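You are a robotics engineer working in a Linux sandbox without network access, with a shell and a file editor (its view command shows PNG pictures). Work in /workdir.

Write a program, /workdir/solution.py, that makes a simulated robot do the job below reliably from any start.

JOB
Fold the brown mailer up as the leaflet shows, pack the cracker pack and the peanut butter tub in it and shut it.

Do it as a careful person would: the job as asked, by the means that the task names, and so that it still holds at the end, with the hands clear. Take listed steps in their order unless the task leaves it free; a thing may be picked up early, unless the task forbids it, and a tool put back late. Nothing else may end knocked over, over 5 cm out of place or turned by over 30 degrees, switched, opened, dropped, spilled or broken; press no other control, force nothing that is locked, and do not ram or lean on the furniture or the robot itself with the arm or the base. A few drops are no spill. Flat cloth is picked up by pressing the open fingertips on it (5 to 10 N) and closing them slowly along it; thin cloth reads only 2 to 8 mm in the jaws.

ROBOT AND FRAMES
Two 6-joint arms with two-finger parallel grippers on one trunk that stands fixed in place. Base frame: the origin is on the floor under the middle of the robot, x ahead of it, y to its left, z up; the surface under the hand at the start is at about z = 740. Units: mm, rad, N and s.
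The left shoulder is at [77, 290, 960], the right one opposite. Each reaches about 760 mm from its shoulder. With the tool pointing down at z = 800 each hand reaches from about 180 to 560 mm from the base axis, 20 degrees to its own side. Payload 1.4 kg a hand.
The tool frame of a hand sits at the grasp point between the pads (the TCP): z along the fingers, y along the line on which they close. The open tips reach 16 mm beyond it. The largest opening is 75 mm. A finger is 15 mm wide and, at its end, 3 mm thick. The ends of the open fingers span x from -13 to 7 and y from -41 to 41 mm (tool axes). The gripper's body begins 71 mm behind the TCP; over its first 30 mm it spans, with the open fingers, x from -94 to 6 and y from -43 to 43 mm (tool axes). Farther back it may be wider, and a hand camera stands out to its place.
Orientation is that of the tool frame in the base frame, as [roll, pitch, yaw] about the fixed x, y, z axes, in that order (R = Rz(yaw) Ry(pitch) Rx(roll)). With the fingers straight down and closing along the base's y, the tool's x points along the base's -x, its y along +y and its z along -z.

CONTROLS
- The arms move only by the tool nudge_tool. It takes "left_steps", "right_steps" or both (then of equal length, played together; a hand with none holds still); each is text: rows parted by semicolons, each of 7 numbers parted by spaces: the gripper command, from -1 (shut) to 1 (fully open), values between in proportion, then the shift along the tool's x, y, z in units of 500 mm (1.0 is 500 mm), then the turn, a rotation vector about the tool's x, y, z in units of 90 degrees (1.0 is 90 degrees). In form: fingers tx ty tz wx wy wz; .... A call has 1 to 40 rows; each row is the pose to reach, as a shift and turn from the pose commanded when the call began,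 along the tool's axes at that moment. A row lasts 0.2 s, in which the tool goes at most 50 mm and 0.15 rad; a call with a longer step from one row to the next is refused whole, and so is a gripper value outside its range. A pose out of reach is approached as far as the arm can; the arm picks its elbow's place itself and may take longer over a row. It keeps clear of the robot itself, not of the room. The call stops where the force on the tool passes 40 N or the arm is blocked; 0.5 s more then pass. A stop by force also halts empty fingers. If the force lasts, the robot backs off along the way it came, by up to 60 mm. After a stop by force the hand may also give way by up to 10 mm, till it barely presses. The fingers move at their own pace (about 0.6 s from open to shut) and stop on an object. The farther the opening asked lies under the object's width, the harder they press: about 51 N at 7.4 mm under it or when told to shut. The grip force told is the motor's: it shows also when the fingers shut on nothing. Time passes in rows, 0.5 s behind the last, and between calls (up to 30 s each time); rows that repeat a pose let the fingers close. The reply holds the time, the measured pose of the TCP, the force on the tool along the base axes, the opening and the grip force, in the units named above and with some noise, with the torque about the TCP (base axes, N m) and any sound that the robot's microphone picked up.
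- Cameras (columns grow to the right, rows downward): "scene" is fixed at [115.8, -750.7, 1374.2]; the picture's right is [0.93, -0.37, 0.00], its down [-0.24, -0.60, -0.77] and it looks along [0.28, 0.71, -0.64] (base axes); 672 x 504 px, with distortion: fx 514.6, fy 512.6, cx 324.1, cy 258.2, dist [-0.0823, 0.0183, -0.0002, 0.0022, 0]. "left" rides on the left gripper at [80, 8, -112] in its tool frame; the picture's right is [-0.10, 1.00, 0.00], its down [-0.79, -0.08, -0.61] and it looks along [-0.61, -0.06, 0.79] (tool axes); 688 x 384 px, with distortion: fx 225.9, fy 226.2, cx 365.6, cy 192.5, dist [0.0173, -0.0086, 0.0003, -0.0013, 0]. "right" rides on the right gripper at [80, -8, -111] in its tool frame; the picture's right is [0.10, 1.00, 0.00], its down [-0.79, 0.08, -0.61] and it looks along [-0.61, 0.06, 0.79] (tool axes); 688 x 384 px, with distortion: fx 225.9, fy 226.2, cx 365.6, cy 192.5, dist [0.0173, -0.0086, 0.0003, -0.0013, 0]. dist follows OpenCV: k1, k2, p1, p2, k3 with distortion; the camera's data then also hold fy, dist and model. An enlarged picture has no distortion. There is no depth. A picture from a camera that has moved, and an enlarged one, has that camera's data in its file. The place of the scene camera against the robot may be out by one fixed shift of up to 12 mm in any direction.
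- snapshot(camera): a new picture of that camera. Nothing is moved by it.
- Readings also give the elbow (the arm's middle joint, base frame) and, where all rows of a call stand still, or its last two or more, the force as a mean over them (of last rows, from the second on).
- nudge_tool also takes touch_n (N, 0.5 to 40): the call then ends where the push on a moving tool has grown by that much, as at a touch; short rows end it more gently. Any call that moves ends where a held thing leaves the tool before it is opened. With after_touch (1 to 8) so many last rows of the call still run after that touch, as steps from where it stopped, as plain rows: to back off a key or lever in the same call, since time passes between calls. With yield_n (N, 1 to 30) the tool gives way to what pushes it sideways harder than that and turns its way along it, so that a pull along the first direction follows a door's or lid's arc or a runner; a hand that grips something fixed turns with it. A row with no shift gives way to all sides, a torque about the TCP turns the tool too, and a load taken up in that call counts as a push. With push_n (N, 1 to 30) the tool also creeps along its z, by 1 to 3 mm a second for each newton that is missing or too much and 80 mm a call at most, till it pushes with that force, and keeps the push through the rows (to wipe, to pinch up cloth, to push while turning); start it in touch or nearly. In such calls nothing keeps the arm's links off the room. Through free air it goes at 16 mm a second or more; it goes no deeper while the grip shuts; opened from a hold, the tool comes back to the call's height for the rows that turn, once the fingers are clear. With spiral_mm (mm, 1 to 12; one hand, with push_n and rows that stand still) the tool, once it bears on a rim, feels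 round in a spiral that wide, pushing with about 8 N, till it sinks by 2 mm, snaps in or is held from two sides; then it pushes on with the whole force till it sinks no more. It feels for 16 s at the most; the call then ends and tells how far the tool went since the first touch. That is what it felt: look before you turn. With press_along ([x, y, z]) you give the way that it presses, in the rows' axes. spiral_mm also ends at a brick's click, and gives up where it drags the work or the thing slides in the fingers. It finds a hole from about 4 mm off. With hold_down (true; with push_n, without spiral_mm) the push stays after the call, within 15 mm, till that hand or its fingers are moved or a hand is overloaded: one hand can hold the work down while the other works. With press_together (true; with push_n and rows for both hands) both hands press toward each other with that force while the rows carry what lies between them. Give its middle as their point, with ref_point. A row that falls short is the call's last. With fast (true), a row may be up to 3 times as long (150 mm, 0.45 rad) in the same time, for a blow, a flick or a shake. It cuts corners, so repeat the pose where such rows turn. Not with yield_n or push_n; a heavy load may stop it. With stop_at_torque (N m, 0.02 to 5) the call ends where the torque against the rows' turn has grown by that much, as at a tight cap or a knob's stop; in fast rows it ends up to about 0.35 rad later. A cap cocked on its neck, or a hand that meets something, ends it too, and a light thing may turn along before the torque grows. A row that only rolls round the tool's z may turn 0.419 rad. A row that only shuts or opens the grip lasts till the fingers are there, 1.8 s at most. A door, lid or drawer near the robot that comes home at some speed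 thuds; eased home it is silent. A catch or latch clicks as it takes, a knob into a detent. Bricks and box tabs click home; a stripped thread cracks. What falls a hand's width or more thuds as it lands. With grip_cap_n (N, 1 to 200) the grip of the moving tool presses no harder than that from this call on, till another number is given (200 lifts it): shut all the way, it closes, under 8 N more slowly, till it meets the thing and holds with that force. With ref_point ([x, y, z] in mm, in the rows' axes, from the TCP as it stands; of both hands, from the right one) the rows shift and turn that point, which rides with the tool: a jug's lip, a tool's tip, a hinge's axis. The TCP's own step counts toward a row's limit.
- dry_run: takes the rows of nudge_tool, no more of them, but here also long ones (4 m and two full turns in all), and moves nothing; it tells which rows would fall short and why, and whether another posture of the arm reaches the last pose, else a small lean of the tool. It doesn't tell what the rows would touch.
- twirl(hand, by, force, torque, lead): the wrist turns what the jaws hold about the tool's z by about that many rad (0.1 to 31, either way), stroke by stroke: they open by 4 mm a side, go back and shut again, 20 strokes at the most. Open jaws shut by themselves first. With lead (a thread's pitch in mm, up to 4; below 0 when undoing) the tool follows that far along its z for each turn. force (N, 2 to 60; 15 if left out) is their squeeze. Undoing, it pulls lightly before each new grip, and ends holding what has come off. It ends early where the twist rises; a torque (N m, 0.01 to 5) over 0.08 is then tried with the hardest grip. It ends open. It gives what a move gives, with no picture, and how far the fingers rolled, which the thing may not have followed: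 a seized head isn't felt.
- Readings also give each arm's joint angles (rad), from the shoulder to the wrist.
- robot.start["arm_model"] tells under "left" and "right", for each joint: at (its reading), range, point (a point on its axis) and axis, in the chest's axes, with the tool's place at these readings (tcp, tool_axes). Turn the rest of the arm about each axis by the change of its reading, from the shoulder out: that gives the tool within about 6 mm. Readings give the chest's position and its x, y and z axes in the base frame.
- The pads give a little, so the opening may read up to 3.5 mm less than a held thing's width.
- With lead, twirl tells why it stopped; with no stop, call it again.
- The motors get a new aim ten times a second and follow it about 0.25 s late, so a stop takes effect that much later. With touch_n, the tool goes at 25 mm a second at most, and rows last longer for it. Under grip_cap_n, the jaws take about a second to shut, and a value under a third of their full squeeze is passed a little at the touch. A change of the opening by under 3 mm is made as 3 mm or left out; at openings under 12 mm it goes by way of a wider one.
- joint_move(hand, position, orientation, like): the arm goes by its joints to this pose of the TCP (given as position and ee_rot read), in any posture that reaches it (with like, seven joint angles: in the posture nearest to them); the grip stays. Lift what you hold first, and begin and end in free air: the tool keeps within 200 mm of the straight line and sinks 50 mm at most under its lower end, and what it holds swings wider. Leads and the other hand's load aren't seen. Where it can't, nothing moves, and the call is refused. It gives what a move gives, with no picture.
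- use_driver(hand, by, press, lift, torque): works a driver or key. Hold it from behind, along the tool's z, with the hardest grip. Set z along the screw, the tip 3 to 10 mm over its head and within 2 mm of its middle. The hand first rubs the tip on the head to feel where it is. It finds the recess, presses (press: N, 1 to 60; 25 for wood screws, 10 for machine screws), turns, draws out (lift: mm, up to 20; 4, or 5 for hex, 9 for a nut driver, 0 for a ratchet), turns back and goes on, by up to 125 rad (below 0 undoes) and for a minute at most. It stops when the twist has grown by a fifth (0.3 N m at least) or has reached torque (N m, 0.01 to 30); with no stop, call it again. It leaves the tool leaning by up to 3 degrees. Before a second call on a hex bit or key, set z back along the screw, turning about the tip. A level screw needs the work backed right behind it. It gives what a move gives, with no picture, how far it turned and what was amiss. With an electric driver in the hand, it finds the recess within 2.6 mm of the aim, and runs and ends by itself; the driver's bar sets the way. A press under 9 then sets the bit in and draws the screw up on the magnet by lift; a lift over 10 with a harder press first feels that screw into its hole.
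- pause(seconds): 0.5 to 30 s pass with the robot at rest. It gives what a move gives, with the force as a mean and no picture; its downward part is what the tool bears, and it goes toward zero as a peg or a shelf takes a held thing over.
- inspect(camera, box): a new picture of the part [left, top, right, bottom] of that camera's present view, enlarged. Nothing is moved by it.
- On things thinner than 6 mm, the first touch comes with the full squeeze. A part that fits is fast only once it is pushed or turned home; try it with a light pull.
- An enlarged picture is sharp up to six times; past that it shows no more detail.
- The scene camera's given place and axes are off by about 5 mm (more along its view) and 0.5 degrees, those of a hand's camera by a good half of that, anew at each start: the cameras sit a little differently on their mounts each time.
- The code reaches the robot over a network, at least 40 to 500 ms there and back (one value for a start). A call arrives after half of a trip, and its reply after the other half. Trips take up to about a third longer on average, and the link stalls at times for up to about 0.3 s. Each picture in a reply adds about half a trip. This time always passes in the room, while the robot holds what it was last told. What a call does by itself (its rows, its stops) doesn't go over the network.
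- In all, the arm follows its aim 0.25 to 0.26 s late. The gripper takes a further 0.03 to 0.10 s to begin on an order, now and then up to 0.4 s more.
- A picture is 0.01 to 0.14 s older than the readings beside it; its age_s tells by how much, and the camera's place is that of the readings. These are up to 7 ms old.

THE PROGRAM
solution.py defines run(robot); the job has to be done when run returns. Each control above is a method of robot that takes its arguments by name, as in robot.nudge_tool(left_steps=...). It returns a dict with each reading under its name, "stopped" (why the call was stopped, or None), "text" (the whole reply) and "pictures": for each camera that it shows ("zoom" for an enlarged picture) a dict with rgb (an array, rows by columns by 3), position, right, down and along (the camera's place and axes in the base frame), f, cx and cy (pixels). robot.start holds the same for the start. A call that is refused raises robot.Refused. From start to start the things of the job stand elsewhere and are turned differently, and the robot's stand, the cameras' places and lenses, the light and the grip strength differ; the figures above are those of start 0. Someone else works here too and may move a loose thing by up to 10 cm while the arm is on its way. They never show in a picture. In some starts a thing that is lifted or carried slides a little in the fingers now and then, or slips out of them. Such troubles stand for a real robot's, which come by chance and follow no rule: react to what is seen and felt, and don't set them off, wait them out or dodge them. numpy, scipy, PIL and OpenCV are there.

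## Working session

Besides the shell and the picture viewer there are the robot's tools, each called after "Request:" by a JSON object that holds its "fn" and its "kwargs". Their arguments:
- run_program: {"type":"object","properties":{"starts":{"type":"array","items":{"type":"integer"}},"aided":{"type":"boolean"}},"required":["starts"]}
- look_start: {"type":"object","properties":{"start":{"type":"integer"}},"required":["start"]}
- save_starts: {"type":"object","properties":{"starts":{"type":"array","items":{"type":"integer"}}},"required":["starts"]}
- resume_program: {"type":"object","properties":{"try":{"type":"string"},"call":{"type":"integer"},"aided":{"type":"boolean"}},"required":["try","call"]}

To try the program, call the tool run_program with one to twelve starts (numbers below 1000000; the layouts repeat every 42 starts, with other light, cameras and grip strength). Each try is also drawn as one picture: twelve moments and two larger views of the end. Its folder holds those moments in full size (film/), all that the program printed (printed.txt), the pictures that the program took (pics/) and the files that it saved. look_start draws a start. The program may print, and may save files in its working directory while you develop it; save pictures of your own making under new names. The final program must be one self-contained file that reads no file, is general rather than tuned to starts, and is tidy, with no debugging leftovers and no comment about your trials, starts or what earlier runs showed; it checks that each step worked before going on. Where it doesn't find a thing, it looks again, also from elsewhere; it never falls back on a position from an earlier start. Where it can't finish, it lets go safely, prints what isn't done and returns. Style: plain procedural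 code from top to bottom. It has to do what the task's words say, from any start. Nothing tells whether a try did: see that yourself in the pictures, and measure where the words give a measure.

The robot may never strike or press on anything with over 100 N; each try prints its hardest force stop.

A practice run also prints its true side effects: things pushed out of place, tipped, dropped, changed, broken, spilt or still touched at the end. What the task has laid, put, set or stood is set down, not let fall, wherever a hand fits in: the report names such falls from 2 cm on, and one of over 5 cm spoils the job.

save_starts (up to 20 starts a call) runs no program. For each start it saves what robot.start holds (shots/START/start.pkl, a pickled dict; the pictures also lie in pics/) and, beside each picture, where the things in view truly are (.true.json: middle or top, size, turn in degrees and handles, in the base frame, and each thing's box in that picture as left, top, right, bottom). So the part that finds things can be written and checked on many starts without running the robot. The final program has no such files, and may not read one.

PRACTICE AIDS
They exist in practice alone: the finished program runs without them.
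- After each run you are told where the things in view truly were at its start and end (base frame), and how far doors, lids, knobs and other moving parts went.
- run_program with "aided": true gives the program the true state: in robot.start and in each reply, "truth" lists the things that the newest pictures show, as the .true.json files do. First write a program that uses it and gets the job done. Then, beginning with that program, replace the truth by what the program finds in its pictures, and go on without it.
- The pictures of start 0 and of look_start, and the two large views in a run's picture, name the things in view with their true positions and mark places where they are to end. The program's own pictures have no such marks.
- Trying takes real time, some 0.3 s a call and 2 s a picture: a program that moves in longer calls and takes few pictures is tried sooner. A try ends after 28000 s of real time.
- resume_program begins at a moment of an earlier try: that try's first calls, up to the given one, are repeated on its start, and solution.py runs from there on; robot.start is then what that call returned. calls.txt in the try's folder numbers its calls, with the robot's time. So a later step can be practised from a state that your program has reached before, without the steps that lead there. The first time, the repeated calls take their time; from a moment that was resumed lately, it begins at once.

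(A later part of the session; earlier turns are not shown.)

```bash
cd /workdir; cat src/h_walls.py
```

```text
# ---------------------------------------------------------------- raising flat panels

def about_crease(T, name, degrees):
    """T carried round with a panel as that is turned on by so many degrees."""
    _, point, axis, _ = PANELS[name]
    crease = mailer_pose() @ panel_poses(state['folds'])[name] @ pose((*point, CARD / 2))
    return crease @ pose(rotation=spin(np.radians(degrees) * np.r_[axis, 0.0])) @ inverse(crease) @ T


def prise(hand, astride, name):
    """Lifts a flat panel: one finger presses behind its crease, the other grips its edge, and the wrist turns."""
    place = inverse(mailer_pose()) @ astride
    thumb = min((TIP + (0, 39, 0), TIP - (0, 39, 0)), key=lambda p: np.linalg.norm(carry(place, p)[:2]))
    move({hand: (raised(astride, 90), 75)})
    move({hand: raised(astride, 10)}, step=25)
    settle({hand: raised(astride, 8)}, 1.0)
    lag = (carry(aimed(hand), TIP) - carry(tool(hand), TIP)) * (1, 1, 0)
    move({hand: [pose(lag) @ astride, pressing(hand, astride, (0, 0, -18), 0.35 * thumb + 0.65 * TIP)]}, step=5)
    set_grip(hand, 50, 12)
    start = pose(carry(tool(hand), TIP) - carry(astride, TIP) + (0, 0, 2)) @ astride
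    arc = [about_crease(start, name, angle) for angle in np.linspace(0, 50, 16)]
    arc = arc[:8] + [T for T in arc[8:] if joint_margin(hand, T) > 0.08]
    move({hand: [pressing(hand, T, (0, 0, -18), thumb) for T in arc]}, step=6)
    set_grip(hand, 75)
    move({hand: [tool(hand), raised(arc[-2], 22), raised(arc[6], 60), raised(astride, 100)]}, step=15)


def push_over(hand, at, crease, length, start, stiffness, newtons, dwell):
    """Takes a raised panel by its edge with the pad of one finger and folds it flat onto its neighbour.

    at(s, z, opening) is the hand's pose with that finger s out from the mailer's middle and z high;
    stiffness is the force at the edge for each degree that the crease is strained.
    """
    inward = carry(at(0, 0, 0), TIP) - carry(at(1, 0, 0), TIP)

    def pad_at(s, z, opening, force=(0, 0)):
        return pressing(hand, at(s, z, opening), force[0] * inward - (0, 0, force[1])), opening

    overlap = min(15, length * np.sin(np.radians(start)) - 4)
    path = []
    for degrees in np.r_[np.linspace(start, 90, 8), 105, 120, 135, 150, 165, 176]:
        spring = stiffness * min(degrees - start, 11 + 0.4 * degrees) * (1 if degrees <= 90 else 1.3)
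        force = polar(spring, degrees - 90) + polar(np.interp(degrees, (35, 70), (3.5, 0)), degrees)
        s, z = polar(length, degrees) + (1, -overlap) if degrees <= 90 else polar(length - 16, degrees) + (0, 3)
        path.append(pad_at(crease + s, z, np.interp(degrees, (25, 75), (70, 32)), force))
    s, z = polar(length, start) + (crease + 10, -overlap)
    move({hand: [pad_at(s, 95, 70), pad_at(s, z + 12, 70)]}, step=25)
    move({hand: at(s, z, 70)}, step=7)
    settle({hand: at(s, z, 70)})
    flat = crease - length + 16
    move({hand: path + [pad_at(flat + 4, 5, 32, (0, newtons))] * dwell
          + [pad_at(flat, 8, 32), pad_at(flat + 12, 40, 32), pad_at(crease + 8, 60, 50), pad_at(crease + 14, 100, 50)]}, step=7)


def prise_up(hand, astride, name, least):
    """Prises a flat panel till it stays high enough for a finger to get hold of."""
    for _ in range(4):
        keep_station()
        if fold(name) > least:
            return
        prise(hand, astride(), name)
        measure({name: (0, 48)})
    if fold(name) <= 11:
        raise Failure('the %s panel could not be lifted' % name)


def fold_back_ear(hand):
    """Folds a back ear right over onto its wall, from where it springs back to upright."""
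    name, holder = hand + ' back ear', other(hand)
    lean = np.interp(state['station'], (330, 410), (18, 26))

    def at(s, z, opening):
        return spot(hand, 95, *((s, z) - polar(opening / 2, -10)), 0, 10, lean)

    for attempt in range(3):
        prise_up(hand, lambda: spot(hand, 92, 135, 2.5, 0, 2.2, lean), name, 13 + 5 * attempt)
        hold = spot(holder, 95, 40, CARD, 0, 15, lean)
        move({holder: raised(hold, 100)})
        press_down({holder: hold}, 18)
        push_over(hand, at, 105, 61.5, fold(name), 0.03, 4, 1 + 3 * attempt)
        lift_off([holder], 100)
        measure({name: (0, 111)})
        if fold(name) > 83:
            return
    raise Failure('the %s does not stay up' % name)


# ---------------------------------------------------------------- the front wall and its ears

def fold_front_wall():
    """Folds the front wall right over onto the floor, from where it springs back to upright."""
    def at(s, z, opening):
        return spot('right', opening / 2 - s, 65, z, 90, 25)

    for attempt in range(3):
        prise_up('right', lambda: spot('right', -101, 50, 2, 90, 8, 2.2), 'front', 14 + 6 * attempt)
        hold = spot('left', 30, 55, CARD, 90, 25)
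        move({'left': raised(hold, 110), 'right': spot('right', -100, 90, 110, 90, 20)})
        press_down({'left': hold}, 25)
        push_over('right', at, 66.5, 68, min(fold('front'), 85), 0.085, 18, 10 + 10 * attempt)
        lift_off(['left'], 110)
        measure({'front': (9, 111), 'left front ear': (-69, 9), 'right front ear': (-69, 9)})
        if fold('front') > 86:
            state['station'] = min(state['station'], STATION)
            return
    raise Failure('the front wall does not stay up')


def on_front_wall(hand, w):
    return spot(hand, -72.5, w, 42, 90, 27, 8)


def hold_front_wall(hand):
    grasp = on_front_wall(hand, 63)
    move({hand: [(raised(grasp, 60), 40), raised(grasp, 35)]})
    move({hand: grasp}, step=15)
    set_grip(hand, 0)
    move({hand: pressing(hand, tool(hand), (0, 0, -10))}, step=8)


def ear_jaws(hand, degrees, z=38):
    """One finger behind a front ear that stands at this angle, the other in front of the wall."""
    w, u = polar(42, degrees) + (105, -72) + polar(6, degrees - 90)
    front = min(u, -86)
    return spot(hand, (u + front) / 2, w, z, 90, 27, 4), u - front


def fold_front_ear(hand):
    """Sweeps a front ear round with one finger and squeezes it against the wall, which the other hand holds."""
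    name, holder = hand + ' front ear', other(hand)
    for attempt in range(3):
        keep_station()
        start, shut = fold(name) - 22, on_front_wall(hand, 64)
        hold_front_wall(holder)
        move({hand: [ear_jaws(hand, start, 100), ear_jaws(hand, start, 75)]}, step=30)
        move({hand: [ear_jaws(hand, degrees) for degrees in np.linspace(start, 165, 12)]}, step=8)
        move({hand: [(shut, 20)] + [(shut, 0)] * (3 + 3 * attempt) + [(shut, 22)] * 2
              + [ear_jaws(hand, degrees) for degrees in (165, 150, 130, 110, 90, 70)] + [ear_jaws(hand, 70, 100)]}, step=12)
        let_go([holder], 36)
        lift_off([holder], 60)
        measure({'front': (60, 102), name: (-60, 111)})
        if fold(name) > 83:
            return
    raise Failure('the %s does not stay in' % name)


# ---------------------------------------------------------------- the back wall

def ear_grip():
    """The u and z at which the back ears are pinched."""
    return polar(54, fold('back') + 46) + (66.5, 1.5)


def least_lean():
    """The farther out the back ears are, the more the hands have to lean to reach them."""
    return np.interp(mailer_place()[0] + ear_grip()[0], (388, 476, 515, 540), (-14, -3, 6, 14))


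def take_back_ears(hands, lean):
    u, z = ear_grip()
    grasps = {hand: spot(hand, u, 105, z, lean=lean) for hand in hands}
    move({hand: (within_reach(hand, raised(T, 60)), 36) for hand, T in grasps.items()})
    move({hand: [within_reach(hand, raised(T, 35)), T] for hand, T in grasps.items()}, step=15)
    settle(grasps)
    return shut_on_card(hands)


def leave_back_ears(hands):
    let_go(hands, 36)
    move({hand: [backed(tool(hand), 45), pose((0, 20 * SIDE[hand], 30)) @ backed(tool(hand), 60)] for hand in hands}, step=20)


def turn_back_wall(hands, degrees, goal):
    """Turns the wall by the ears that are held and, as the lid leaves the table, draws the mailer to goal.

    Pressing down keeps the floor on the table, but it opposes the turn until the grip has passed over the crease.
    """
    start, paths = mailer_place(), {hand: [] for hand in hands}
    for share in np.linspace(0, 1, 9):
        angle, (x, y, heading) = fold('back') + share * (degrees - fold('back')), start + share ** 2 * (goal - start)
        drawn = pose((x, y, TABLE), turn('z', heading)) @ inverse(mailer_pose())
        force = (0, 0, -np.interp(angle, (35, 60, 80), (2, 6, 15)) / len(hands))
        for hand in hands:
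            paths[hand].append(pressing(hand, drawn @ about_crease(tool(hand), 'back', angle - fold('back')), force))
    move(paths, step=6)
    state['folds'] = {'lid': -5.0, 'flap': 0.0, **state['folds'], 'back': degrees}
    state['x'][BLOCK['mailer']] = goal
    loosen(np.linalg.norm(goal - start) / 8, np.linalg.norm(goal - start) / 25)


def hold_back_wall():
    """Leaves the left hand holding the back wall just short of upright and the mailer down."""
    for _ in range(3):
        keep_station()
        lean = least_lean()
        if take_back_ears(HANDS, lean):
            state['station'] = STATION
            turn_back_wall(HANDS, min(62, fold('back') + 50 - lean), np.array([STATION, 0, 0]))
            leave_back_ears(['left'])
            measure({'back': (15, 75)}, ['left'])
            if fold('back') > 38 and take_back_ears(['left'], max(fold('back') - 55, least_lean())):
                break
        leave_back_ears(HANDS)
        measure({'back': (0, 45)})
    else:
        raise Failure('the back wall could not be raised')
    leave_back_ears(['right'])
    stand_back(['right'])
    for _ in range(4):
        turn_back_wall(['left'], 86, mailer_place())
        measure({'back': (70, 100)}, ['right'])
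        if 83.5 < fold('back') < 88.5:
            return


def make_room_in_front():
    """Too near the robot for work on the front wall: the back wall is raised first, and the mailer drawn out by it.

    The floor is held down while the wall is eased back, or the lid would swing the mailer over.
    """
    if state['station'] < STATION - 12:
        hold_back_wall()
        pause(6)
        hold = spot('right', -40, 45, CARD, 90, 20)
        move({'right': raised(hold, 110)})
        press_down({'right': hold}, 10)
        turn_back_wall(['left'], 54, mailer_place())
        leave_back_ears(['left'])
        lift_off(['right'], 110)
        measure({'back': (24, 60)})
```

```bash
cd /workdir; cat src/e_look.py src/f_hands.py src/g_survey.py
```

```text
# ---------------------------------------------------------------- keeping track of the mailer

def mailer_pose(x=None):
    east, north, heading = (state['x'] if x is None else x)[BLOCK['mailer']]
    return pose((east, north, TABLE), spin([0, 0, np.radians(heading)]))


def camera_pose(view, x=None):
    x, camera = state['x'] if x is None else x, view['camera']
    if camera == 'scene':
        return view['pose'] @ untwist(x[BLOCK['scene']] * MM_DEG)
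    mount = state['mount'][camera]
    return true_tool(camera, view['pose'] @ inverse(mount), x) @ mount @ untwist(x[BLOCK[camera]][24:] * MM_DEG)


def mailer_in(view, x=None):
    return inverse(camera_pose(view, x)) @ mailer_pose(x)


def arm_parts(hand):
    """Convex pieces of a whole arm, in the base frame."""
    T = tool(hand)
    points = arm_chain(hand, joints_for(hand, T))[1]
    cube = np.array([(a, b, c) for a in (-1, 1) for b in (-1, 1) for c in (-1, 1)]) * 38.0
    links = [np.vstack([a + cube, b + cube]) for a, b in zip(points[:4], points[1:5])]
    return [carry(T, part) for part in hand_parts(state['reply'][hand + '_opening'])] + links


def open_view(picture, camera):
    """A prepared picture in which the robot's own parts are marked as hidden."""
    view = dict(prepare(picture), camera=camera)
    back = inverse(camera_pose(view))
    for hand in HANDS:
        if hand == camera:
            mount = inverse(state['mount'][hand])
            parts = [carry(mount, part) for part in hand_parts(state['reply'][hand + '_opening'])]
        else:
            parts = [carry(back, part) for part in arm_parts(hand)]
        hide(view, parts, int(view['K'][0, 0] / (32 if hand == camera else 100)))
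    return view


def take_view(camera):
    return open_view(state['robot'].snapshot(camera=camera)['pictures'][camera], camera)


def expectation(view):
    """The mailer's expected pose in the camera's frame, its slopes by the estimate, and the covariance of its error."""
    x, expected = state['x'], mailer_in(view)
    slopes = np.zeros((6, len(x)))
    for k in np.r_[BLOCK[view['camera']], BLOCK['mailer']]:
        slopes[:, k] = twist(inverse(expected) @ mailer_in(view, x + 0.01 * (np.arange(len(x)) == k))) / 0.01
    noise = np.diag((np.array([0.4, 0.4, 0.4, 0.05, 0.05, 0.05]) * MM_DEG) ** 2)
    if view['camera'] != 'scene':
        wrist = np.vstack([np.cross(np.eye(3), -inverse(expected)[:3, 3]).T, np.eye(3)])
        noise += wrist @ wrist.T * np.radians(0.2) ** 2
    return expected, slopes, slopes @ state['P'] @ slopes.T + noise


def search_poses(view, expected, spread, only):
    """The few most promising shifts and turns of the mailer within a wide spread."""
    root, random = np.linalg.cholesky(spread), state['random']
    points, shrink = random.normal(size=(3000, 6)) * 1.2, 0.3
    for blur in (7, 4, 2):
        changes = np.tile(np.eye(4), (len(points), 1, 1))
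        changes[:, :3, 3], changes[:, :3, :3] = points @ root.T[:, :3], Rotation.from_rotvec(points @ root.T[:, 3:]).as_matrix()
        scores = rate_poses(view, expected, state['folds'], changes, blur, only)
        scores = scores / (abs(scores).max() + 1e-9) - 0.006 * (points ** 2).sum(1)
        if blur > 2:
            points = np.repeat(points[np.argsort(-scores)[:40]], 40, axis=0) + shrink * random.normal(size=(1600, 6))
            shrink *= 0.4
    return points[best_few(scores, points, 3, 0.6)] @ root.T


def match_view(view, only=NAMES, near=None):
    """Fits the panels named to a view, letting the folded creases give a little. near: a pose to start from."""
    folds = state['folds']
    free = [name for name in folds if name not in state['latched']]
    expected, slopes, spread = expectation(view)
    prior = np.diag(np.r_[np.zeros(6), np.full(len(free), 3.0 ** -2)])
    prior[:6, :6] = np.linalg.inv(spread)
    blur = view['K'][0, 0] * np.sqrt(np.trace(spread[:3, :3])) / np.linalg.norm(expected[:3, 3])
    starts = [np.zeros(6) if near is None else twist(inverse(expected) @ near)]
    if near is None and blur > 4:
        starts += list(search_poses(view, expected, spread, only))
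    matches = []
    for start in starts:
        found, angles, information = fit_mailer(view, expected, folds, free, prior, np.r_[start, np.zeros(len(free))], only)
        strength, weight, _ = edge_support(view, found, angles, only)
        change = twist(inverse(expected) @ found)
        surprise = change @ prior[:6, :6] @ change
        matches.append({'score': strength @ weight - 0.5 * surprise, 'support': strength @ weight / (weight.sum() + 10),
                        'surprise': surprise, 'pose': found, 'folds': angles, 'change': change, 'slopes': slopes,
                        'spread': spread, 'left_over': np.linalg.inv(information + prior)})
    return max(matches, key=lambda match: match['score'])


def absorb(match):
    """Takes a match into the estimate."""
    gain = state['P'] @ match['slopes'].T @ np.linalg.inv(match['spread'])
    state['x'] = state['x'] + gain @ match['change']
    state['P'] = state['P'] - gain @ (match['spread'] - match['left_over'][:6, :6]) @ gain.T
    state['folds'] = match['folds']


def loosen(shift, degrees):
    """The mailer may have moved by about this much."""
    state['P'] = state['P'] + np.diag(np.r_[np.zeros(66), shift, shift, degrees] ** 2)


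def forget_mailer(place, spread):
    block = BLOCK['mailer']
    state['x'][block], state['P'][block], state['P'][:, block] = place, 0, 0
    state['P'][block, block] = np.diag(np.square(spread))


def search_blank(view):
    """The best match of the flat blank anywhere in front of the robot, and the place that it started from."""
    grid = np.array([(x, y) for x in range(230, 500, 10) for y in range(-230, 231, 10)], float)
    found = []
    for heading in range(-56, 57, 7):
        forget_mailer((360, 0, heading), (1, 1, 1))
        changes = inverse(mailer_pose()) @ [pose((x, y, TABLE), mailer_pose()[:3, :3]) for x, y in grid]
        scores = rate_poses(view, mailer_in(view), {}, changes, 6)
        found += [(scores[k], *grid[k], heading) for k in best_few(scores, grid, 3, 35)]
    found = np.array(found)
    matches = []
    for k in best_few(found[:, 0], found[:, 1:] * (1, 1, 3), 5, 40):
        forget_mailer(found[k, 1:], (18, 18, 5))
        matches.append((match_view(view), found[k, 1:]))
    return max(matches, key=lambda pair: pair[0]['score'])


def without(creases):
    return [name for name in NAMES if not any(hangs_on(name, crease) for crease in creases)]


def evidence(views, poses, folds, only):
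    """How much of the pictures' edges these folds explain; rims that fall on one another count once."""
    total = 0.0
    for view, T in zip(views, poses):
        strength, weight, where = edge_support(view, T, folds, only)
        crowd = np.exp(-cdist(where, where, 'sqeuclidean') / 12.5) @ weight
        total += (strength - 0.3) @ (weight / np.maximum(crowd, 1.25))
    return total


def fit_views(views, ranges):
    """Places the mailer by its steady panels, tries each angle of the creases in ranges, then fits all together."""
    x, P, pending = state['x'], state['P'], list(ranges)
    matches = [match_view(view, without(pending)) for view in views]
    best = max(matches, key=lambda match: match['score'])
    absorb(best)
    poses = [(match if match is best else match_view(view, without(pending)))['pose'] for view, match in zip(views, matches)]
    for name, (low, high) in ranges.items():
        pending.remove(name)
        trials = [{**state['folds'], name: angle} for angle in np.arange(low, high + 1, 3.0)]
        state['folds'] = max(trials, key=lambda folds: evidence(views, poses, folds, without(pending)))
    state.update(x=x, P=P)
    supports = []
    for view, T in zip(views, poses):
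        match = match_view(view, near=T)
        absorb(match)
        supports.append(match['support'] if match['surprise'] < 40 else 0.0)
    return np.mean(supports)


def look(ranges=None, cameras=HANDS):
    """Finds the mailer anew. ranges: creases to be measured, each with the least and greatest angle it may have."""
    views = [take_view(camera) for camera in cameras]
    before, results = {key: state[key] for key in ('x', 'P', 'folds')}, []
    for shift, degrees in ((0, 0), (20, 7), (55, 18)):
        state.update(before)
        loosen(shift, degrees)
        support = fit_views(views, ranges or {})
        results.append((support - shift / 2000, {key: state[key] for key in before}))
        if support > 0.58:
            break
    support, best = max(results, key=lambda result: result[0])
    state.update(best if support > 0.33 else before)
    return support > 0.33


# ---------------------------------------------------------------- hand poses and plain moves

ON_TABLE = pose((0, 0, TABLE))
VIEWPOINTS = ((-30, 155, 130, 35, 20, 10), (-50, 130, 170, 15, 10, 15), (-10, 190, 150, 60, 25, 10))
LID_VIEWPOINTS = ((-100, 165, 200, 100, 35, 0), (-20, 280, 190, 20, 10, 10), (10, 180, 290, 20, 10, 20))


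def other(hand):
    return HANDS[1 - HANDS.index(hand)]


def polar(radius, degrees):
    return radius * np.array([np.cos(np.radians(degrees)), np.sin(np.radians(degrees))])


def fold(name):
    return state['folds'].get(name, 0.0)


def mailer_place():
    return state['x'][BLOCK['mailer']].copy()


def spot(hand, u, w, z, yaw=0.0, out=0.0, lean=0.0, frame=None):
    """The pose with the fingertips at u, w (towards the hand's own side) and z of the mailer.

    In degrees: yaw turns the fingers' heel inwards, out tips the hand to its own side, lean tips it to the robot.
    """
    s = SIDE[hand]
    R = turn('zyx', -s * yaw, -lean, -s * out) @ DOWN
    return (mailer_pose() if frame is None else frame) @ pose(np.array([u, s * w, z]) - R @ TIP, R)


def tip_place(hand):
    """The fingertips' u, w and z."""
    return carry(inverse(mailer_pose()) @ tool(hand), TIP) * (1, SIDE[hand], 1)


def raised(T, height):
    return pose((0, 0, height)) @ T


def backed(T, distance):
    return T @ pose((0, 0, -distance))


def within_reach(hand, T):
    """T, tipped about the fingertips towards the shoulder as far as the arm needs."""
    tip = carry(T, TIP)
    axis = np.cross(tip - (60, 300 * SIDE[hand], 0), (0, 0, 1))
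    for degrees in range(0, 50, 2):
        tipped = pose(tip, spin(np.radians(degrees) * axis / np.linalg.norm(axis))) @ pose(-tip) @ T
        if joint_margin(hand, tipped) > 0.12:
            break
    return tipped


def pushing(hand, T, force):
    """The aim for pushing at T with a force given along u, w and z."""
    return pressing(hand, T, mailer_pose()[:3, :3] @ np.multiply(force, (1, SIDE[hand], 1)))


def press_down(goals, newtons):
    """Lands the fingertips gently on their places and leaves them pressing there."""
    move({hand: raised(T, 18) for hand, T in goals.items()}, step=25)
    move({hand: [T, pressing(hand, T, (0, 0, -newtons))] for hand, T in goals.items()}, step=6)


def lift_off(hands, height):
    move({hand: [tool(hand), raised(tool(hand), 12), within_reach(hand, raised(tool(hand), height))] for hand in hands}, step=20)


def shut_on_card(hands):
    move({hand: [(aimed(hand), 0)] * 5 for hand in hands}, grip_cap_n=200)
    return all(state['reply'][hand + '_opening'] > 1.2 for hand in hands)


def let_go(hands, opening):
    """Takes the load off the arms, so that they don't spring away, and opens the hands."""
    move({hand: [tool(hand)] * 2 for hand in hands}, step=8)
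    move({hand: [(aimed(hand), opening)] * 5 for hand in hands}, grip_cap_n=200)


def stand_back(hands=HANDS, viewpoint=VIEWPOINTS[0]):
    move({hand: (within_reach(hand, spot(hand, *viewpoint)), 0) for hand in hands})
    resync(hands)


def measure(ranges=None, hands=HANDS, viewpoints=VIEWPOINTS):
    """Takes the hands back and looks at the mailer, from other places too if need be."""
    loosen(4, 2)
    for viewpoint in viewpoints:
        stand_back(hands, viewpoint)
        if look(ranges, hands):
            return
    raise Failure('the mailer can no longer be made out')


# ---------------------------------------------------------------- finding and placing the blank

STATION = 380.0


def find_blank():
    for x, y, yaw in ((330, 130, 35), (300, 200, 60), (380, 110, 15)):
        move({hand: (spot(hand, x, y, 170, yaw, frame=ON_TABLE), 0) for hand in HANDS})
        views = [take_view(camera) for camera in HANDS]
        match, place = max((search_blank(view) for view in views), key=lambda pair: pair[0]['score'])
        forget_mailer(place, (18, 18, 5))
        absorb(match)
        if min(match_view(view)['support'] for view in views) > 0.3:
            for view in views:
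                absorb(match_view(view))
            state['station'] = np.clip(STATION, mailer_place()[0] - 35, mailer_place()[0] + 10)
            return
        state['x'][:60], state['P'] = np.r_[ARM_MEAN, ARM_MEAN], np.diag(np.r_[ARM_SPREAD, ARM_SPREAD, np.ones(9)] ** 2)
    raise Failure('the mailer was not found')


def survey(*viewpoints):
    """Looks at the flat blank from several poses, which also tells how far off the arms' readings are."""
    for viewpoint in viewpoints:
        frame = pose(mailer_pose()[:3, 3])
        move({hand: (within_reach(hand, spot(hand, *viewpoint, frame)), 0) for hand in HANDS})
        look()


def slide_mailer(goal):
    """Drags the blank to goal (x, y, turn) under both hands' fingertips, which turn along with it."""
    frames = [pose((x, y, TABLE), turn('z', heading)) for x, y, heading in np.linspace(mailer_place(), goal, 6)]
    paths = {hand: [within_reach(hand, spot(hand, -10, 150, CARD, 35, 12, 0, frame)) for frame in frames] for hand in HANDS}
    move({hand: (within_reach(hand, raised(path[0], 100)), 0) for hand, path in paths.items()})
    press_down({hand: path[0] for hand, path in paths.items()}, 9)
    pulls = {hand: carry(path[-1], TIP) - carry(path[-2], TIP) for hand, path in paths.items()}
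    move({hand: [pressing(hand, T, 5 * pulls[hand] / (np.linalg.norm(pulls[hand]) + 1.5) - (0, 0, 9)) for T in path[1:]]
          for hand, path in paths.items()}, step=12)
    for _ in range(2):
        misses = {hand: (carry(path[-1], TIP) - carry(tool(hand), TIP)) * (1, 1, 0) for hand, path in paths.items()}
        move({hand: pose(np.clip(miss, -15, 15)) @ aimed(hand) for hand, miss in misses.items()}, step=6)
    left, right = (carry(tool(hand), TIP)[:2] for hand in HANDS)
    heading = np.degrees(np.arctan2(right[0] - left[0], left[1] - right[1]))
    lift_off(HANDS, 90)
    forget_mailer((*(left + right) / 2 + polar(10, heading), heading), (7, 7, 4))


def off_station(tolerance):
    return (abs(mailer_place() - (state['station'], 0, 0)) > tolerance).any()


def square_blank():
    """Lays the blank straight before the robot, short of the leaflet behind it and of the table's edge."""
    for viewpoints in (((-30, 130, 70, 0, 40, 0), (20, 110, 140, 40, 0, 20)), ((20, 150, 60, 70, 10, -10),), VIEWPOINTS[:1]):
        if off_station((10, 12, 3)):
            slide_mailer((state['station'], 0, 0))
        survey(*viewpoints)


def keep_station():
    """Slides the blank back if it has strayed from where the hands can work on it."""
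    for _ in range(4):
        if not off_station((18, 25, 7)):
            return
        slide_mailer((state['station'], 0, 0))
        measure()
    raise Failure('the mailer could not be laid straight')
```

```bash
cd /workdir; cat src/i_roll.py src/j_goods.py
```

```text
# ---------------------------------------------------------------- rolling the side walls

OUTER, INNER = 1, -1


def finger_at(hand, which, w, z, opening, out, inward=0, down=0):
    """The aim and opening that put the outer or the inner fingertip at w and z, pushing inwards and down."""
    w, z = (w, z) - which * polar(opening / 2, -out)
    force = mailer_pose()[:3, :3] @ (0, -SIDE[hand] * inward, -down)
    return pressing(hand, spot(hand, 8, w, z, 0, out, 25), force, TIP + (0, which * SIDE[hand] * opening / 2, 0)), opening


def finger_place(hand, which):
    tip = TIP + (0, which * SIDE[hand] * state['reply'][hand + '_opening'] / 2, 0)
    return carry(inverse(mailer_pose()) @ tool(hand), tip) * (1, SIDE[hand], 1)


def raise_side(hand):
    """The other hand tips the tray, so that a finger gets under the side's edge and can raise it."""
    keeper = other(hand)
    level, edge = aimed(keeper), mailer_pose() @ pose((0, SIDE[keeper] * 108, 0))
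    move({keeper: edge @ pose(rotation=turn('x', 5 * SIDE[hand])) @ inverse(edge) @ level}, step=5)
    move({hand: [finger_at(hand, OUTER, 280, 90, 75, 40), finger_at(hand, OUTER, 275, 22, 75, 40)]}, step=25)
    move({hand: [finger_at(hand, OUTER, 268, 5, 75, 40), finger_at(hand, OUTER, 234, 5, 75, 40)]}, step=8)
    move({keeper: level, hand: finger_at(hand, OUTER, 234, 18, 75, 40)}, step=5)
    move({hand: [finger_at(hand, OUTER, *polar(radius, degrees) + (108.3, 1.5), 75, out, 3 * np.sin(np.radians(degrees)))
                 for radius, degrees, out in ((127, 22, 40), (124, 45, 40), (114, 65, 35), (100, 80, 27), (90, 89, 20))]}, step=8)


def break_top_crease(hand):
    """Pushes just above the narrow top strip, which a push on the far edge would leave straight."""
    move({hand: raised(aimed(hand), 90 - finger_place(hand, OUTER)[2])}, step=5)
    move({hand: [finger_at(hand, OUTER, w, z, 75, 20, inward, down)
                 for w, z, inward, down in ((105, 88, 6, 6), (101, 86, 8, 12), (96, 83, 7, 14), (92, 77, 4, 15))]}, step=5)
    move({hand: [finger_at(hand, OUTER, w, z, 75, out)
                 for w, z, out in ((92, 76, 20), (105, 90, 20), (150, 90, 30), (175, 110, 30), (180, 160, 30))]}, step=12)


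def roll_inner_wall(hand):
    """Takes the inner wall over the ears and down with the inner finger, while the outer one meets the outer wall."""
    move({hand: [finger_at(hand, INNER, 200, 160, 40, 35), finger_at(hand, INNER, 190, 100, 40, 35)]}, step=20)
    move({hand: [finger_at(hand, INNER, w, z, opening, out, down=down) for w, z, opening, out, down in (
        (150, 100, 60, 35, 0), (110, 110, 70, 35, 0), (75, 108, 75, 35, 1), (54, 94, 75, 30, 2), (46, 76, 75, 25, 2),
        (47, 55, 70, 15, 3), (55, 37, 60, 5, 3), (66, 24, 48, 0, 3), (75, 17, 38, 0, 3), (84, 16, 28, 0, 0),
        (92, 17, 19, 0, -2))]}, step=7)


def seat_tabs(hand):
    """Squeezes the double wall lightly till the tabs stand over their slots, then slides the grip down till they click."""
    for _ in range(3):
        move({hand: [tool(hand)] * 2}, step=8)
        for _ in range(6):
            set_grip(hand, 14)
            if set_grip(hand, 8.5) < 9.6 and state['reply'][hand + '_grip_force'] < 14:
                break
        start = tool(hand)
        for newtons in (14, 20):
            if state['clicks'] < 2:
                move({hand: [pushing(hand, start, (0, 0, -newtons))] * 2}, step=4)
        if state['clicks'] >= 2:
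            return True
        let_go([hand], 16)
        move({hand: spot(hand, 8, 104, 20, lean=25)}, step=5)
    return False


def on_side_wall(hand):
    return spot(hand, 8, 105, 28, lean=22)


def hold_side_wall(hand):
    move({hand: [(backed(on_side_wall(hand), 95), 45), backed(on_side_wall(hand), 60)]})
    move({hand: on_side_wall(hand)}, step=15)
    set_grip(hand, 0)
    move({hand: pushing(hand, tool(hand), (0, 0, -15))}, step=6)


def leave_side_wall(hand):
    let_go([hand], 40)
    move({hand: backed(tool(hand), 90)}, step=15)


def roll_side(hand):
    state['clicks'] = 0
    raise_side(hand)
    break_top_crease(hand)
    roll_inner_wall(hand)
    latched = seat_tabs(hand)
    leave_side_wall(hand)
    if not latched:
        raise Failure('the tabs of the %s wall did not click into their slots' % hand)
    fast = {hand + ' outer': 90.0, hand + ' top': 80.5, hand + ' inner': 99.5, hand + ' front ear': 90.0, hand + ' back ear': 90.0}
    if state['latched']:
        fast.update(front=89.0, back=89.0)
    state['folds'] = {**state['folds'], **fast}
    state['latched'].update(fast)


def change_holder():
    measure(hands=['right'])
    hold_side_wall('right')
    leave_back_ears(['left'])
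    measure(hands=['left'])


def press_top(hand):
    """Presses the top strip level, which sets the tabs deep in their slots."""
    top = spot(hand, 0, 102, 72, 90, -5, 20)
    move({hand: (raised(top, 70), 0)})
    move({hand: raised(top, 15)}, step=25)
    settle({hand: raised(top, 12)})
    lag = pose((carry(aimed(hand), TIP) - carry(tool(hand), TIP)) * (1, 1, 0))
    move({hand: [lag @ top] + [lag @ pressing(hand, top, (0, 0, -16))] * 8}, step=6)
    lift_off([hand], 70)
    stand_back([hand])
    state['folds'] = {**state['folds'], hand + ' top': 86.5, hand + ' inner': 93.5}


# ---------------------------------------------------------------- the goods

PACK, TUB = 'cracker pack', 'peanut butter tub'
GRIP_HEIGHT = 7.0
RING = np.array([polar(1, degrees) for degrees in range(0, 360, 15)])
GOODS = {
    PACK: {'outline': np.array([(56, 28), (-56, 28), (-56, -28), (56, -28.0)]), 'width': 56, 'coloured': (0, 19),
           'hue': -1, 'hand': 'right', 'berth': 26},
    TUB: {'outline': 26 * RING, 'width': 52, 'coloured': (17, 24), 'hue': 1, 'hand': 'left', 'berth': 57}}


def footprint(name, place):
    return GOODS[name]['outline'] @ turn('z', place[2])[:2, :2].T + place[:2]


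def on_level(view, where, height):
    """Where the rays through these pixels meet the level at this height."""
    T = camera_pose(view)
    rays = np.c_[where, np.ones(len(where))] @ np.linalg.inv(view['K']).T @ T[:3, :3].T
    return T[:2, 3] + rays[:, :2] * ((height - T[2, 3]) / np.minimum(rays[:, 2], -0.05))[:, None]


def fit_good(view, name, contour, base):
    """The place (x, y, turn) that explains an outline in the picture, and the misfit in millimetres."""
    low, high = base + np.array(GOODS[name]['coloured'])
    eye, points = camera_pose(view)[:3, 3], on_level(view, contour, high)
    near_hidden = sample(cv2.dilate(view['hidden'], np.ones((5, 5)), borderValue=1), contour, 1.0) > 0.5
    clear = ~near_hidden[(points @ RING.T).argmax(0)]
    extent = (points @ RING.T).max(0)[clear]

    def misses(place):
        top = footprint(name, place)
        outline = np.vstack([top, eye[:2] + (top - eye[:2]) * (eye[2] - high) / (eye[2] - low)])
        return np.r_[(outline @ RING[clear].T).max(0) + place[3] - extent, 0.7 * place[3], 1e-3 * place[2]]

    if clear.sum() < 12:
        return None, np.inf
    fits = [least_squares(misses, (*points.mean(0), heading, 0), loss='soft_l1') for heading in (-60, 0, 60)]
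    best = min(fits, key=lambda fit: fit.cost)
    return best.x[:3], np.sqrt(np.mean(best.fun ** 2))


def spot_good(view, name, near, radius, base):
    """The place of a good whose underside is at the height base, within radius of near; None if it doesn't show."""
    hue, found = GOODS[name]['hue'] * view['hue'], [(None, np.inf)]
    around = cv2.medianBlur(cv2.resize(np.uint8(np.clip(hue * 40 + 128, 0, 255)), None, fx=0.125, fy=0.125), 41)
    contrast = hue - (cv2.resize(around, hue.shape[::-1]) - 128.0) / 40
    for level in (0.45, 0.7, 1.0):
        mask = cv2.morphologyEx(np.uint8((contrast > level) & (view['hidden'] < 0.5)), cv2.MORPH_CLOSE, np.ones((3, 3)))
        for contour in cv2.findContours(mask, cv2.RETR_EXTERNAL, cv2.CHAIN_APPROX_NONE)[0]:
            contour = np.float32(contour[:, 0])
            hull = cv2.convexHull(np.float32(on_level(view, contour, base + 20)))
            size = cv2.contourArea(hull) / cv2.contourArea(np.float32(GOODS[name]['outline']))
            if len(contour) > 25 and 0.5 < size < 2 and np.linalg.norm(hull[:, 0].mean(0) - near[:2]) < radius:
                found.append(fit_good(view, name, contour, base))
    place, misfit = min(found, key=lambda pair: pair[1])
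    return place if misfit < 3.5 else None


def find_good(name):
    """Searches the table on the good's own side."""
    hand = GOODS[name]['hand']
    for x, y, z, lean in ((350, 350, 190, 20), (350, 480, 190, 20), (400, 290, 170, 30), (300, 310, 200, 0)):
        move({hand: (spot(hand, x, y, z, 0, 0, lean, ON_TABLE), 0)})
        place = spot_good(take_view(hand), name, (450, SIDE[hand] * 370), 330, TABLE)
        if place is not None:
            return place
    raise Failure('the %s was not found' % name)


def over_good(name, place, height):
    """The hand across a good at place, its fingertips at this height."""
    hand = GOODS[name]['hand']
    yaws = (-SIDE[hand] * place[2] + 75) % 180 + np.array([-75, 105]) if name == PACK else [90]
    poses = [spot(hand, 0, 0, 0, yaw, frame=pose((*place[:2], height))) for yaw in yaws if yaw < 145]
    return within_reach(hand, max(poses, key=lambda T: joint_margin(hand, T)))


def holding(name):
    hand = GOODS[name]['hand']
    return state['opening'][hand] == 0 and abs(state['reply'][hand + '_opening'] - GOODS[name]['width']) < 6


def pick_up(name, place):
    """Takes a good from the table, looking at it from close by first, as it may have been moved."""
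    hand = GOODS[name]['hand']
    for _ in range(8):
        move({hand: (over_good(name, place, TABLE + 70) @ pose((-20, 0, 0)), 75)})
        resync([hand])
        seen = spot_good(take_view(hand), name, place, 150, TABLE)
        steady = seen is not None and np.linalg.norm(seen[:2] - place[:2]) < 15
        place = find_good(name) if seen is None else seen
        if steady:
            grasp = over_good(name, place, TABLE + GRIP_HEIGHT)
            move({hand: raised(grasp, 30)}, step=25)
            settle({hand: raised(grasp, 30)})
            move({hand: raised(aimed(hand), -30)}, step=8)
            set_grip(hand, 0, 12)
            move({hand: raised(grasp, 14)}, step=8)
            if holding(name):
                return
            set_grip(hand, 75)
            lift_off([hand], 60)
    raise Failure('the %s could not be picked up' % name)


def put_down(name, path):
    """Lowers a held good along path and, if it has got there, opens a little. Then the hand goes back up."""
    hand = GOODS[name]['hand']
    move({hand: path}, step=8)
    arrived = carry(tool(hand), TIP)[2] < carry(path[-1], TIP)[2] + 8
    if arrived:
        set_grip(hand, GOODS[name]['width'] + 10)
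    move({hand: [raised(path[-1], 30), within_reach(hand, raised(path[-1], 85))]}, step=15)
    return arrived


def set_aside(name):
    """Sets a held good on the table, well clear of the blank."""
    hand = GOODS[name]['hand']
    place = np.array([420, SIDE[hand] * (340 + GOODS[name]['outline'].max()), 90])
    move({hand: over_good(name, place, max(carry(tool(hand), TIP)[2], TABLE + 22))}, step=20)
    put_down(name, [over_good(name, place, TABLE + GRIP_HEIGHT - 1)])


def clear_away(name):
    """Sets a good farther out if it lies where the blank's side will be worked on. Gives its place."""
    place = find_good(name)
    for _ in range(4):
        if (SIDE[GOODS[name]['hand']] * footprint(name, place)[:, 1]).min() > 320:
            return place
        pick_up(name, place)
        set_aside(name)
        place = find_good(name)
    raise Failure('the %s could not be moved out of the way' % name)


def over_tray(hand, w):
    """Above the tray, and so far to the front that the wrist stays clear of the upright lid."""
    return spot(hand, -35, w, 98, 90)


def beside_tray(hand):
    return spot(hand, -30, 300, 130, 60)


def spot_in_tray(name):
    """The good's u, w and turn in the tray, seen from over_tray; None if it isn't there."""
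    hand = GOODS[name]['hand']
    place = spot_good(take_view(hand), name, mailer_place(), 110, TABLE + CARD)
    if place is not None:
        u, v, _ = carry(inverse(mailer_pose()), (*place[:2], TABLE))
        return np.array([u, SIDE[hand] * v, (place[2] - mailer_place()[2]) % 180 - 90])


def lay_in_tray(name):
    hand, berth = GOODS[name]['hand'], GOODS[name]['berth']
    look(cameras=[hand])
    tip = carry(tool(hand), TIP)
    seen = spot_good(take_view(hand), name, tip, 70, tip[2] - GRIP_HEIGHT)
    offset = 0.0 if seen is None else np.clip((tip[:2] - seen[:2]) @ mailer_pose()[:2, 1] * SIDE[hand], -30, 30)
    entry, goal = (spot(hand, 4, w + offset, CARD + GRIP_HEIGHT + 4, 90, 0, 10) for w in (berth + 6, berth))
    move({hand: [raised(entry, 80), raised(entry, 35)]}, step=15)
    arrived = put_down(name, [raised(entry, 4), goal])
    move({hand: over_tray(hand, berth + 20)}, step=20)
    return arrived


def pack_good(name, place):
    """Lays a good on the tray's floor, so that the lid's wings and flap can go in beside it."""
    hand = GOODS[name]['hand']
    for _ in range(4):
        move({side: beside_tray(side) for side in HANDS})
        pick_up(name, place)
        way = [spot(hand, -35, w, z, 90) for w, z in ((310, 22), (230, 22), (190, 98))]
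        if move({hand: way + [over_tray(hand, GOODS[name]['berth'])]}, step=25) and holding(name):
            lay_in_tray(name)
        if holding(name):
            move({hand: way[::-1]}, step=25)
            set_aside(name)
        else:
            move({hand: (over_tray(hand, GOODS[name]['berth'] + 20), 75)})
            packed = spot_in_tray(name) is not None
            move({hand: [over_tray(hand, 190), beside_tray(hand)]})
            if packed:
                return
        place = find_good(name)
    raise Failure('the %s could not be packed' % name)
```

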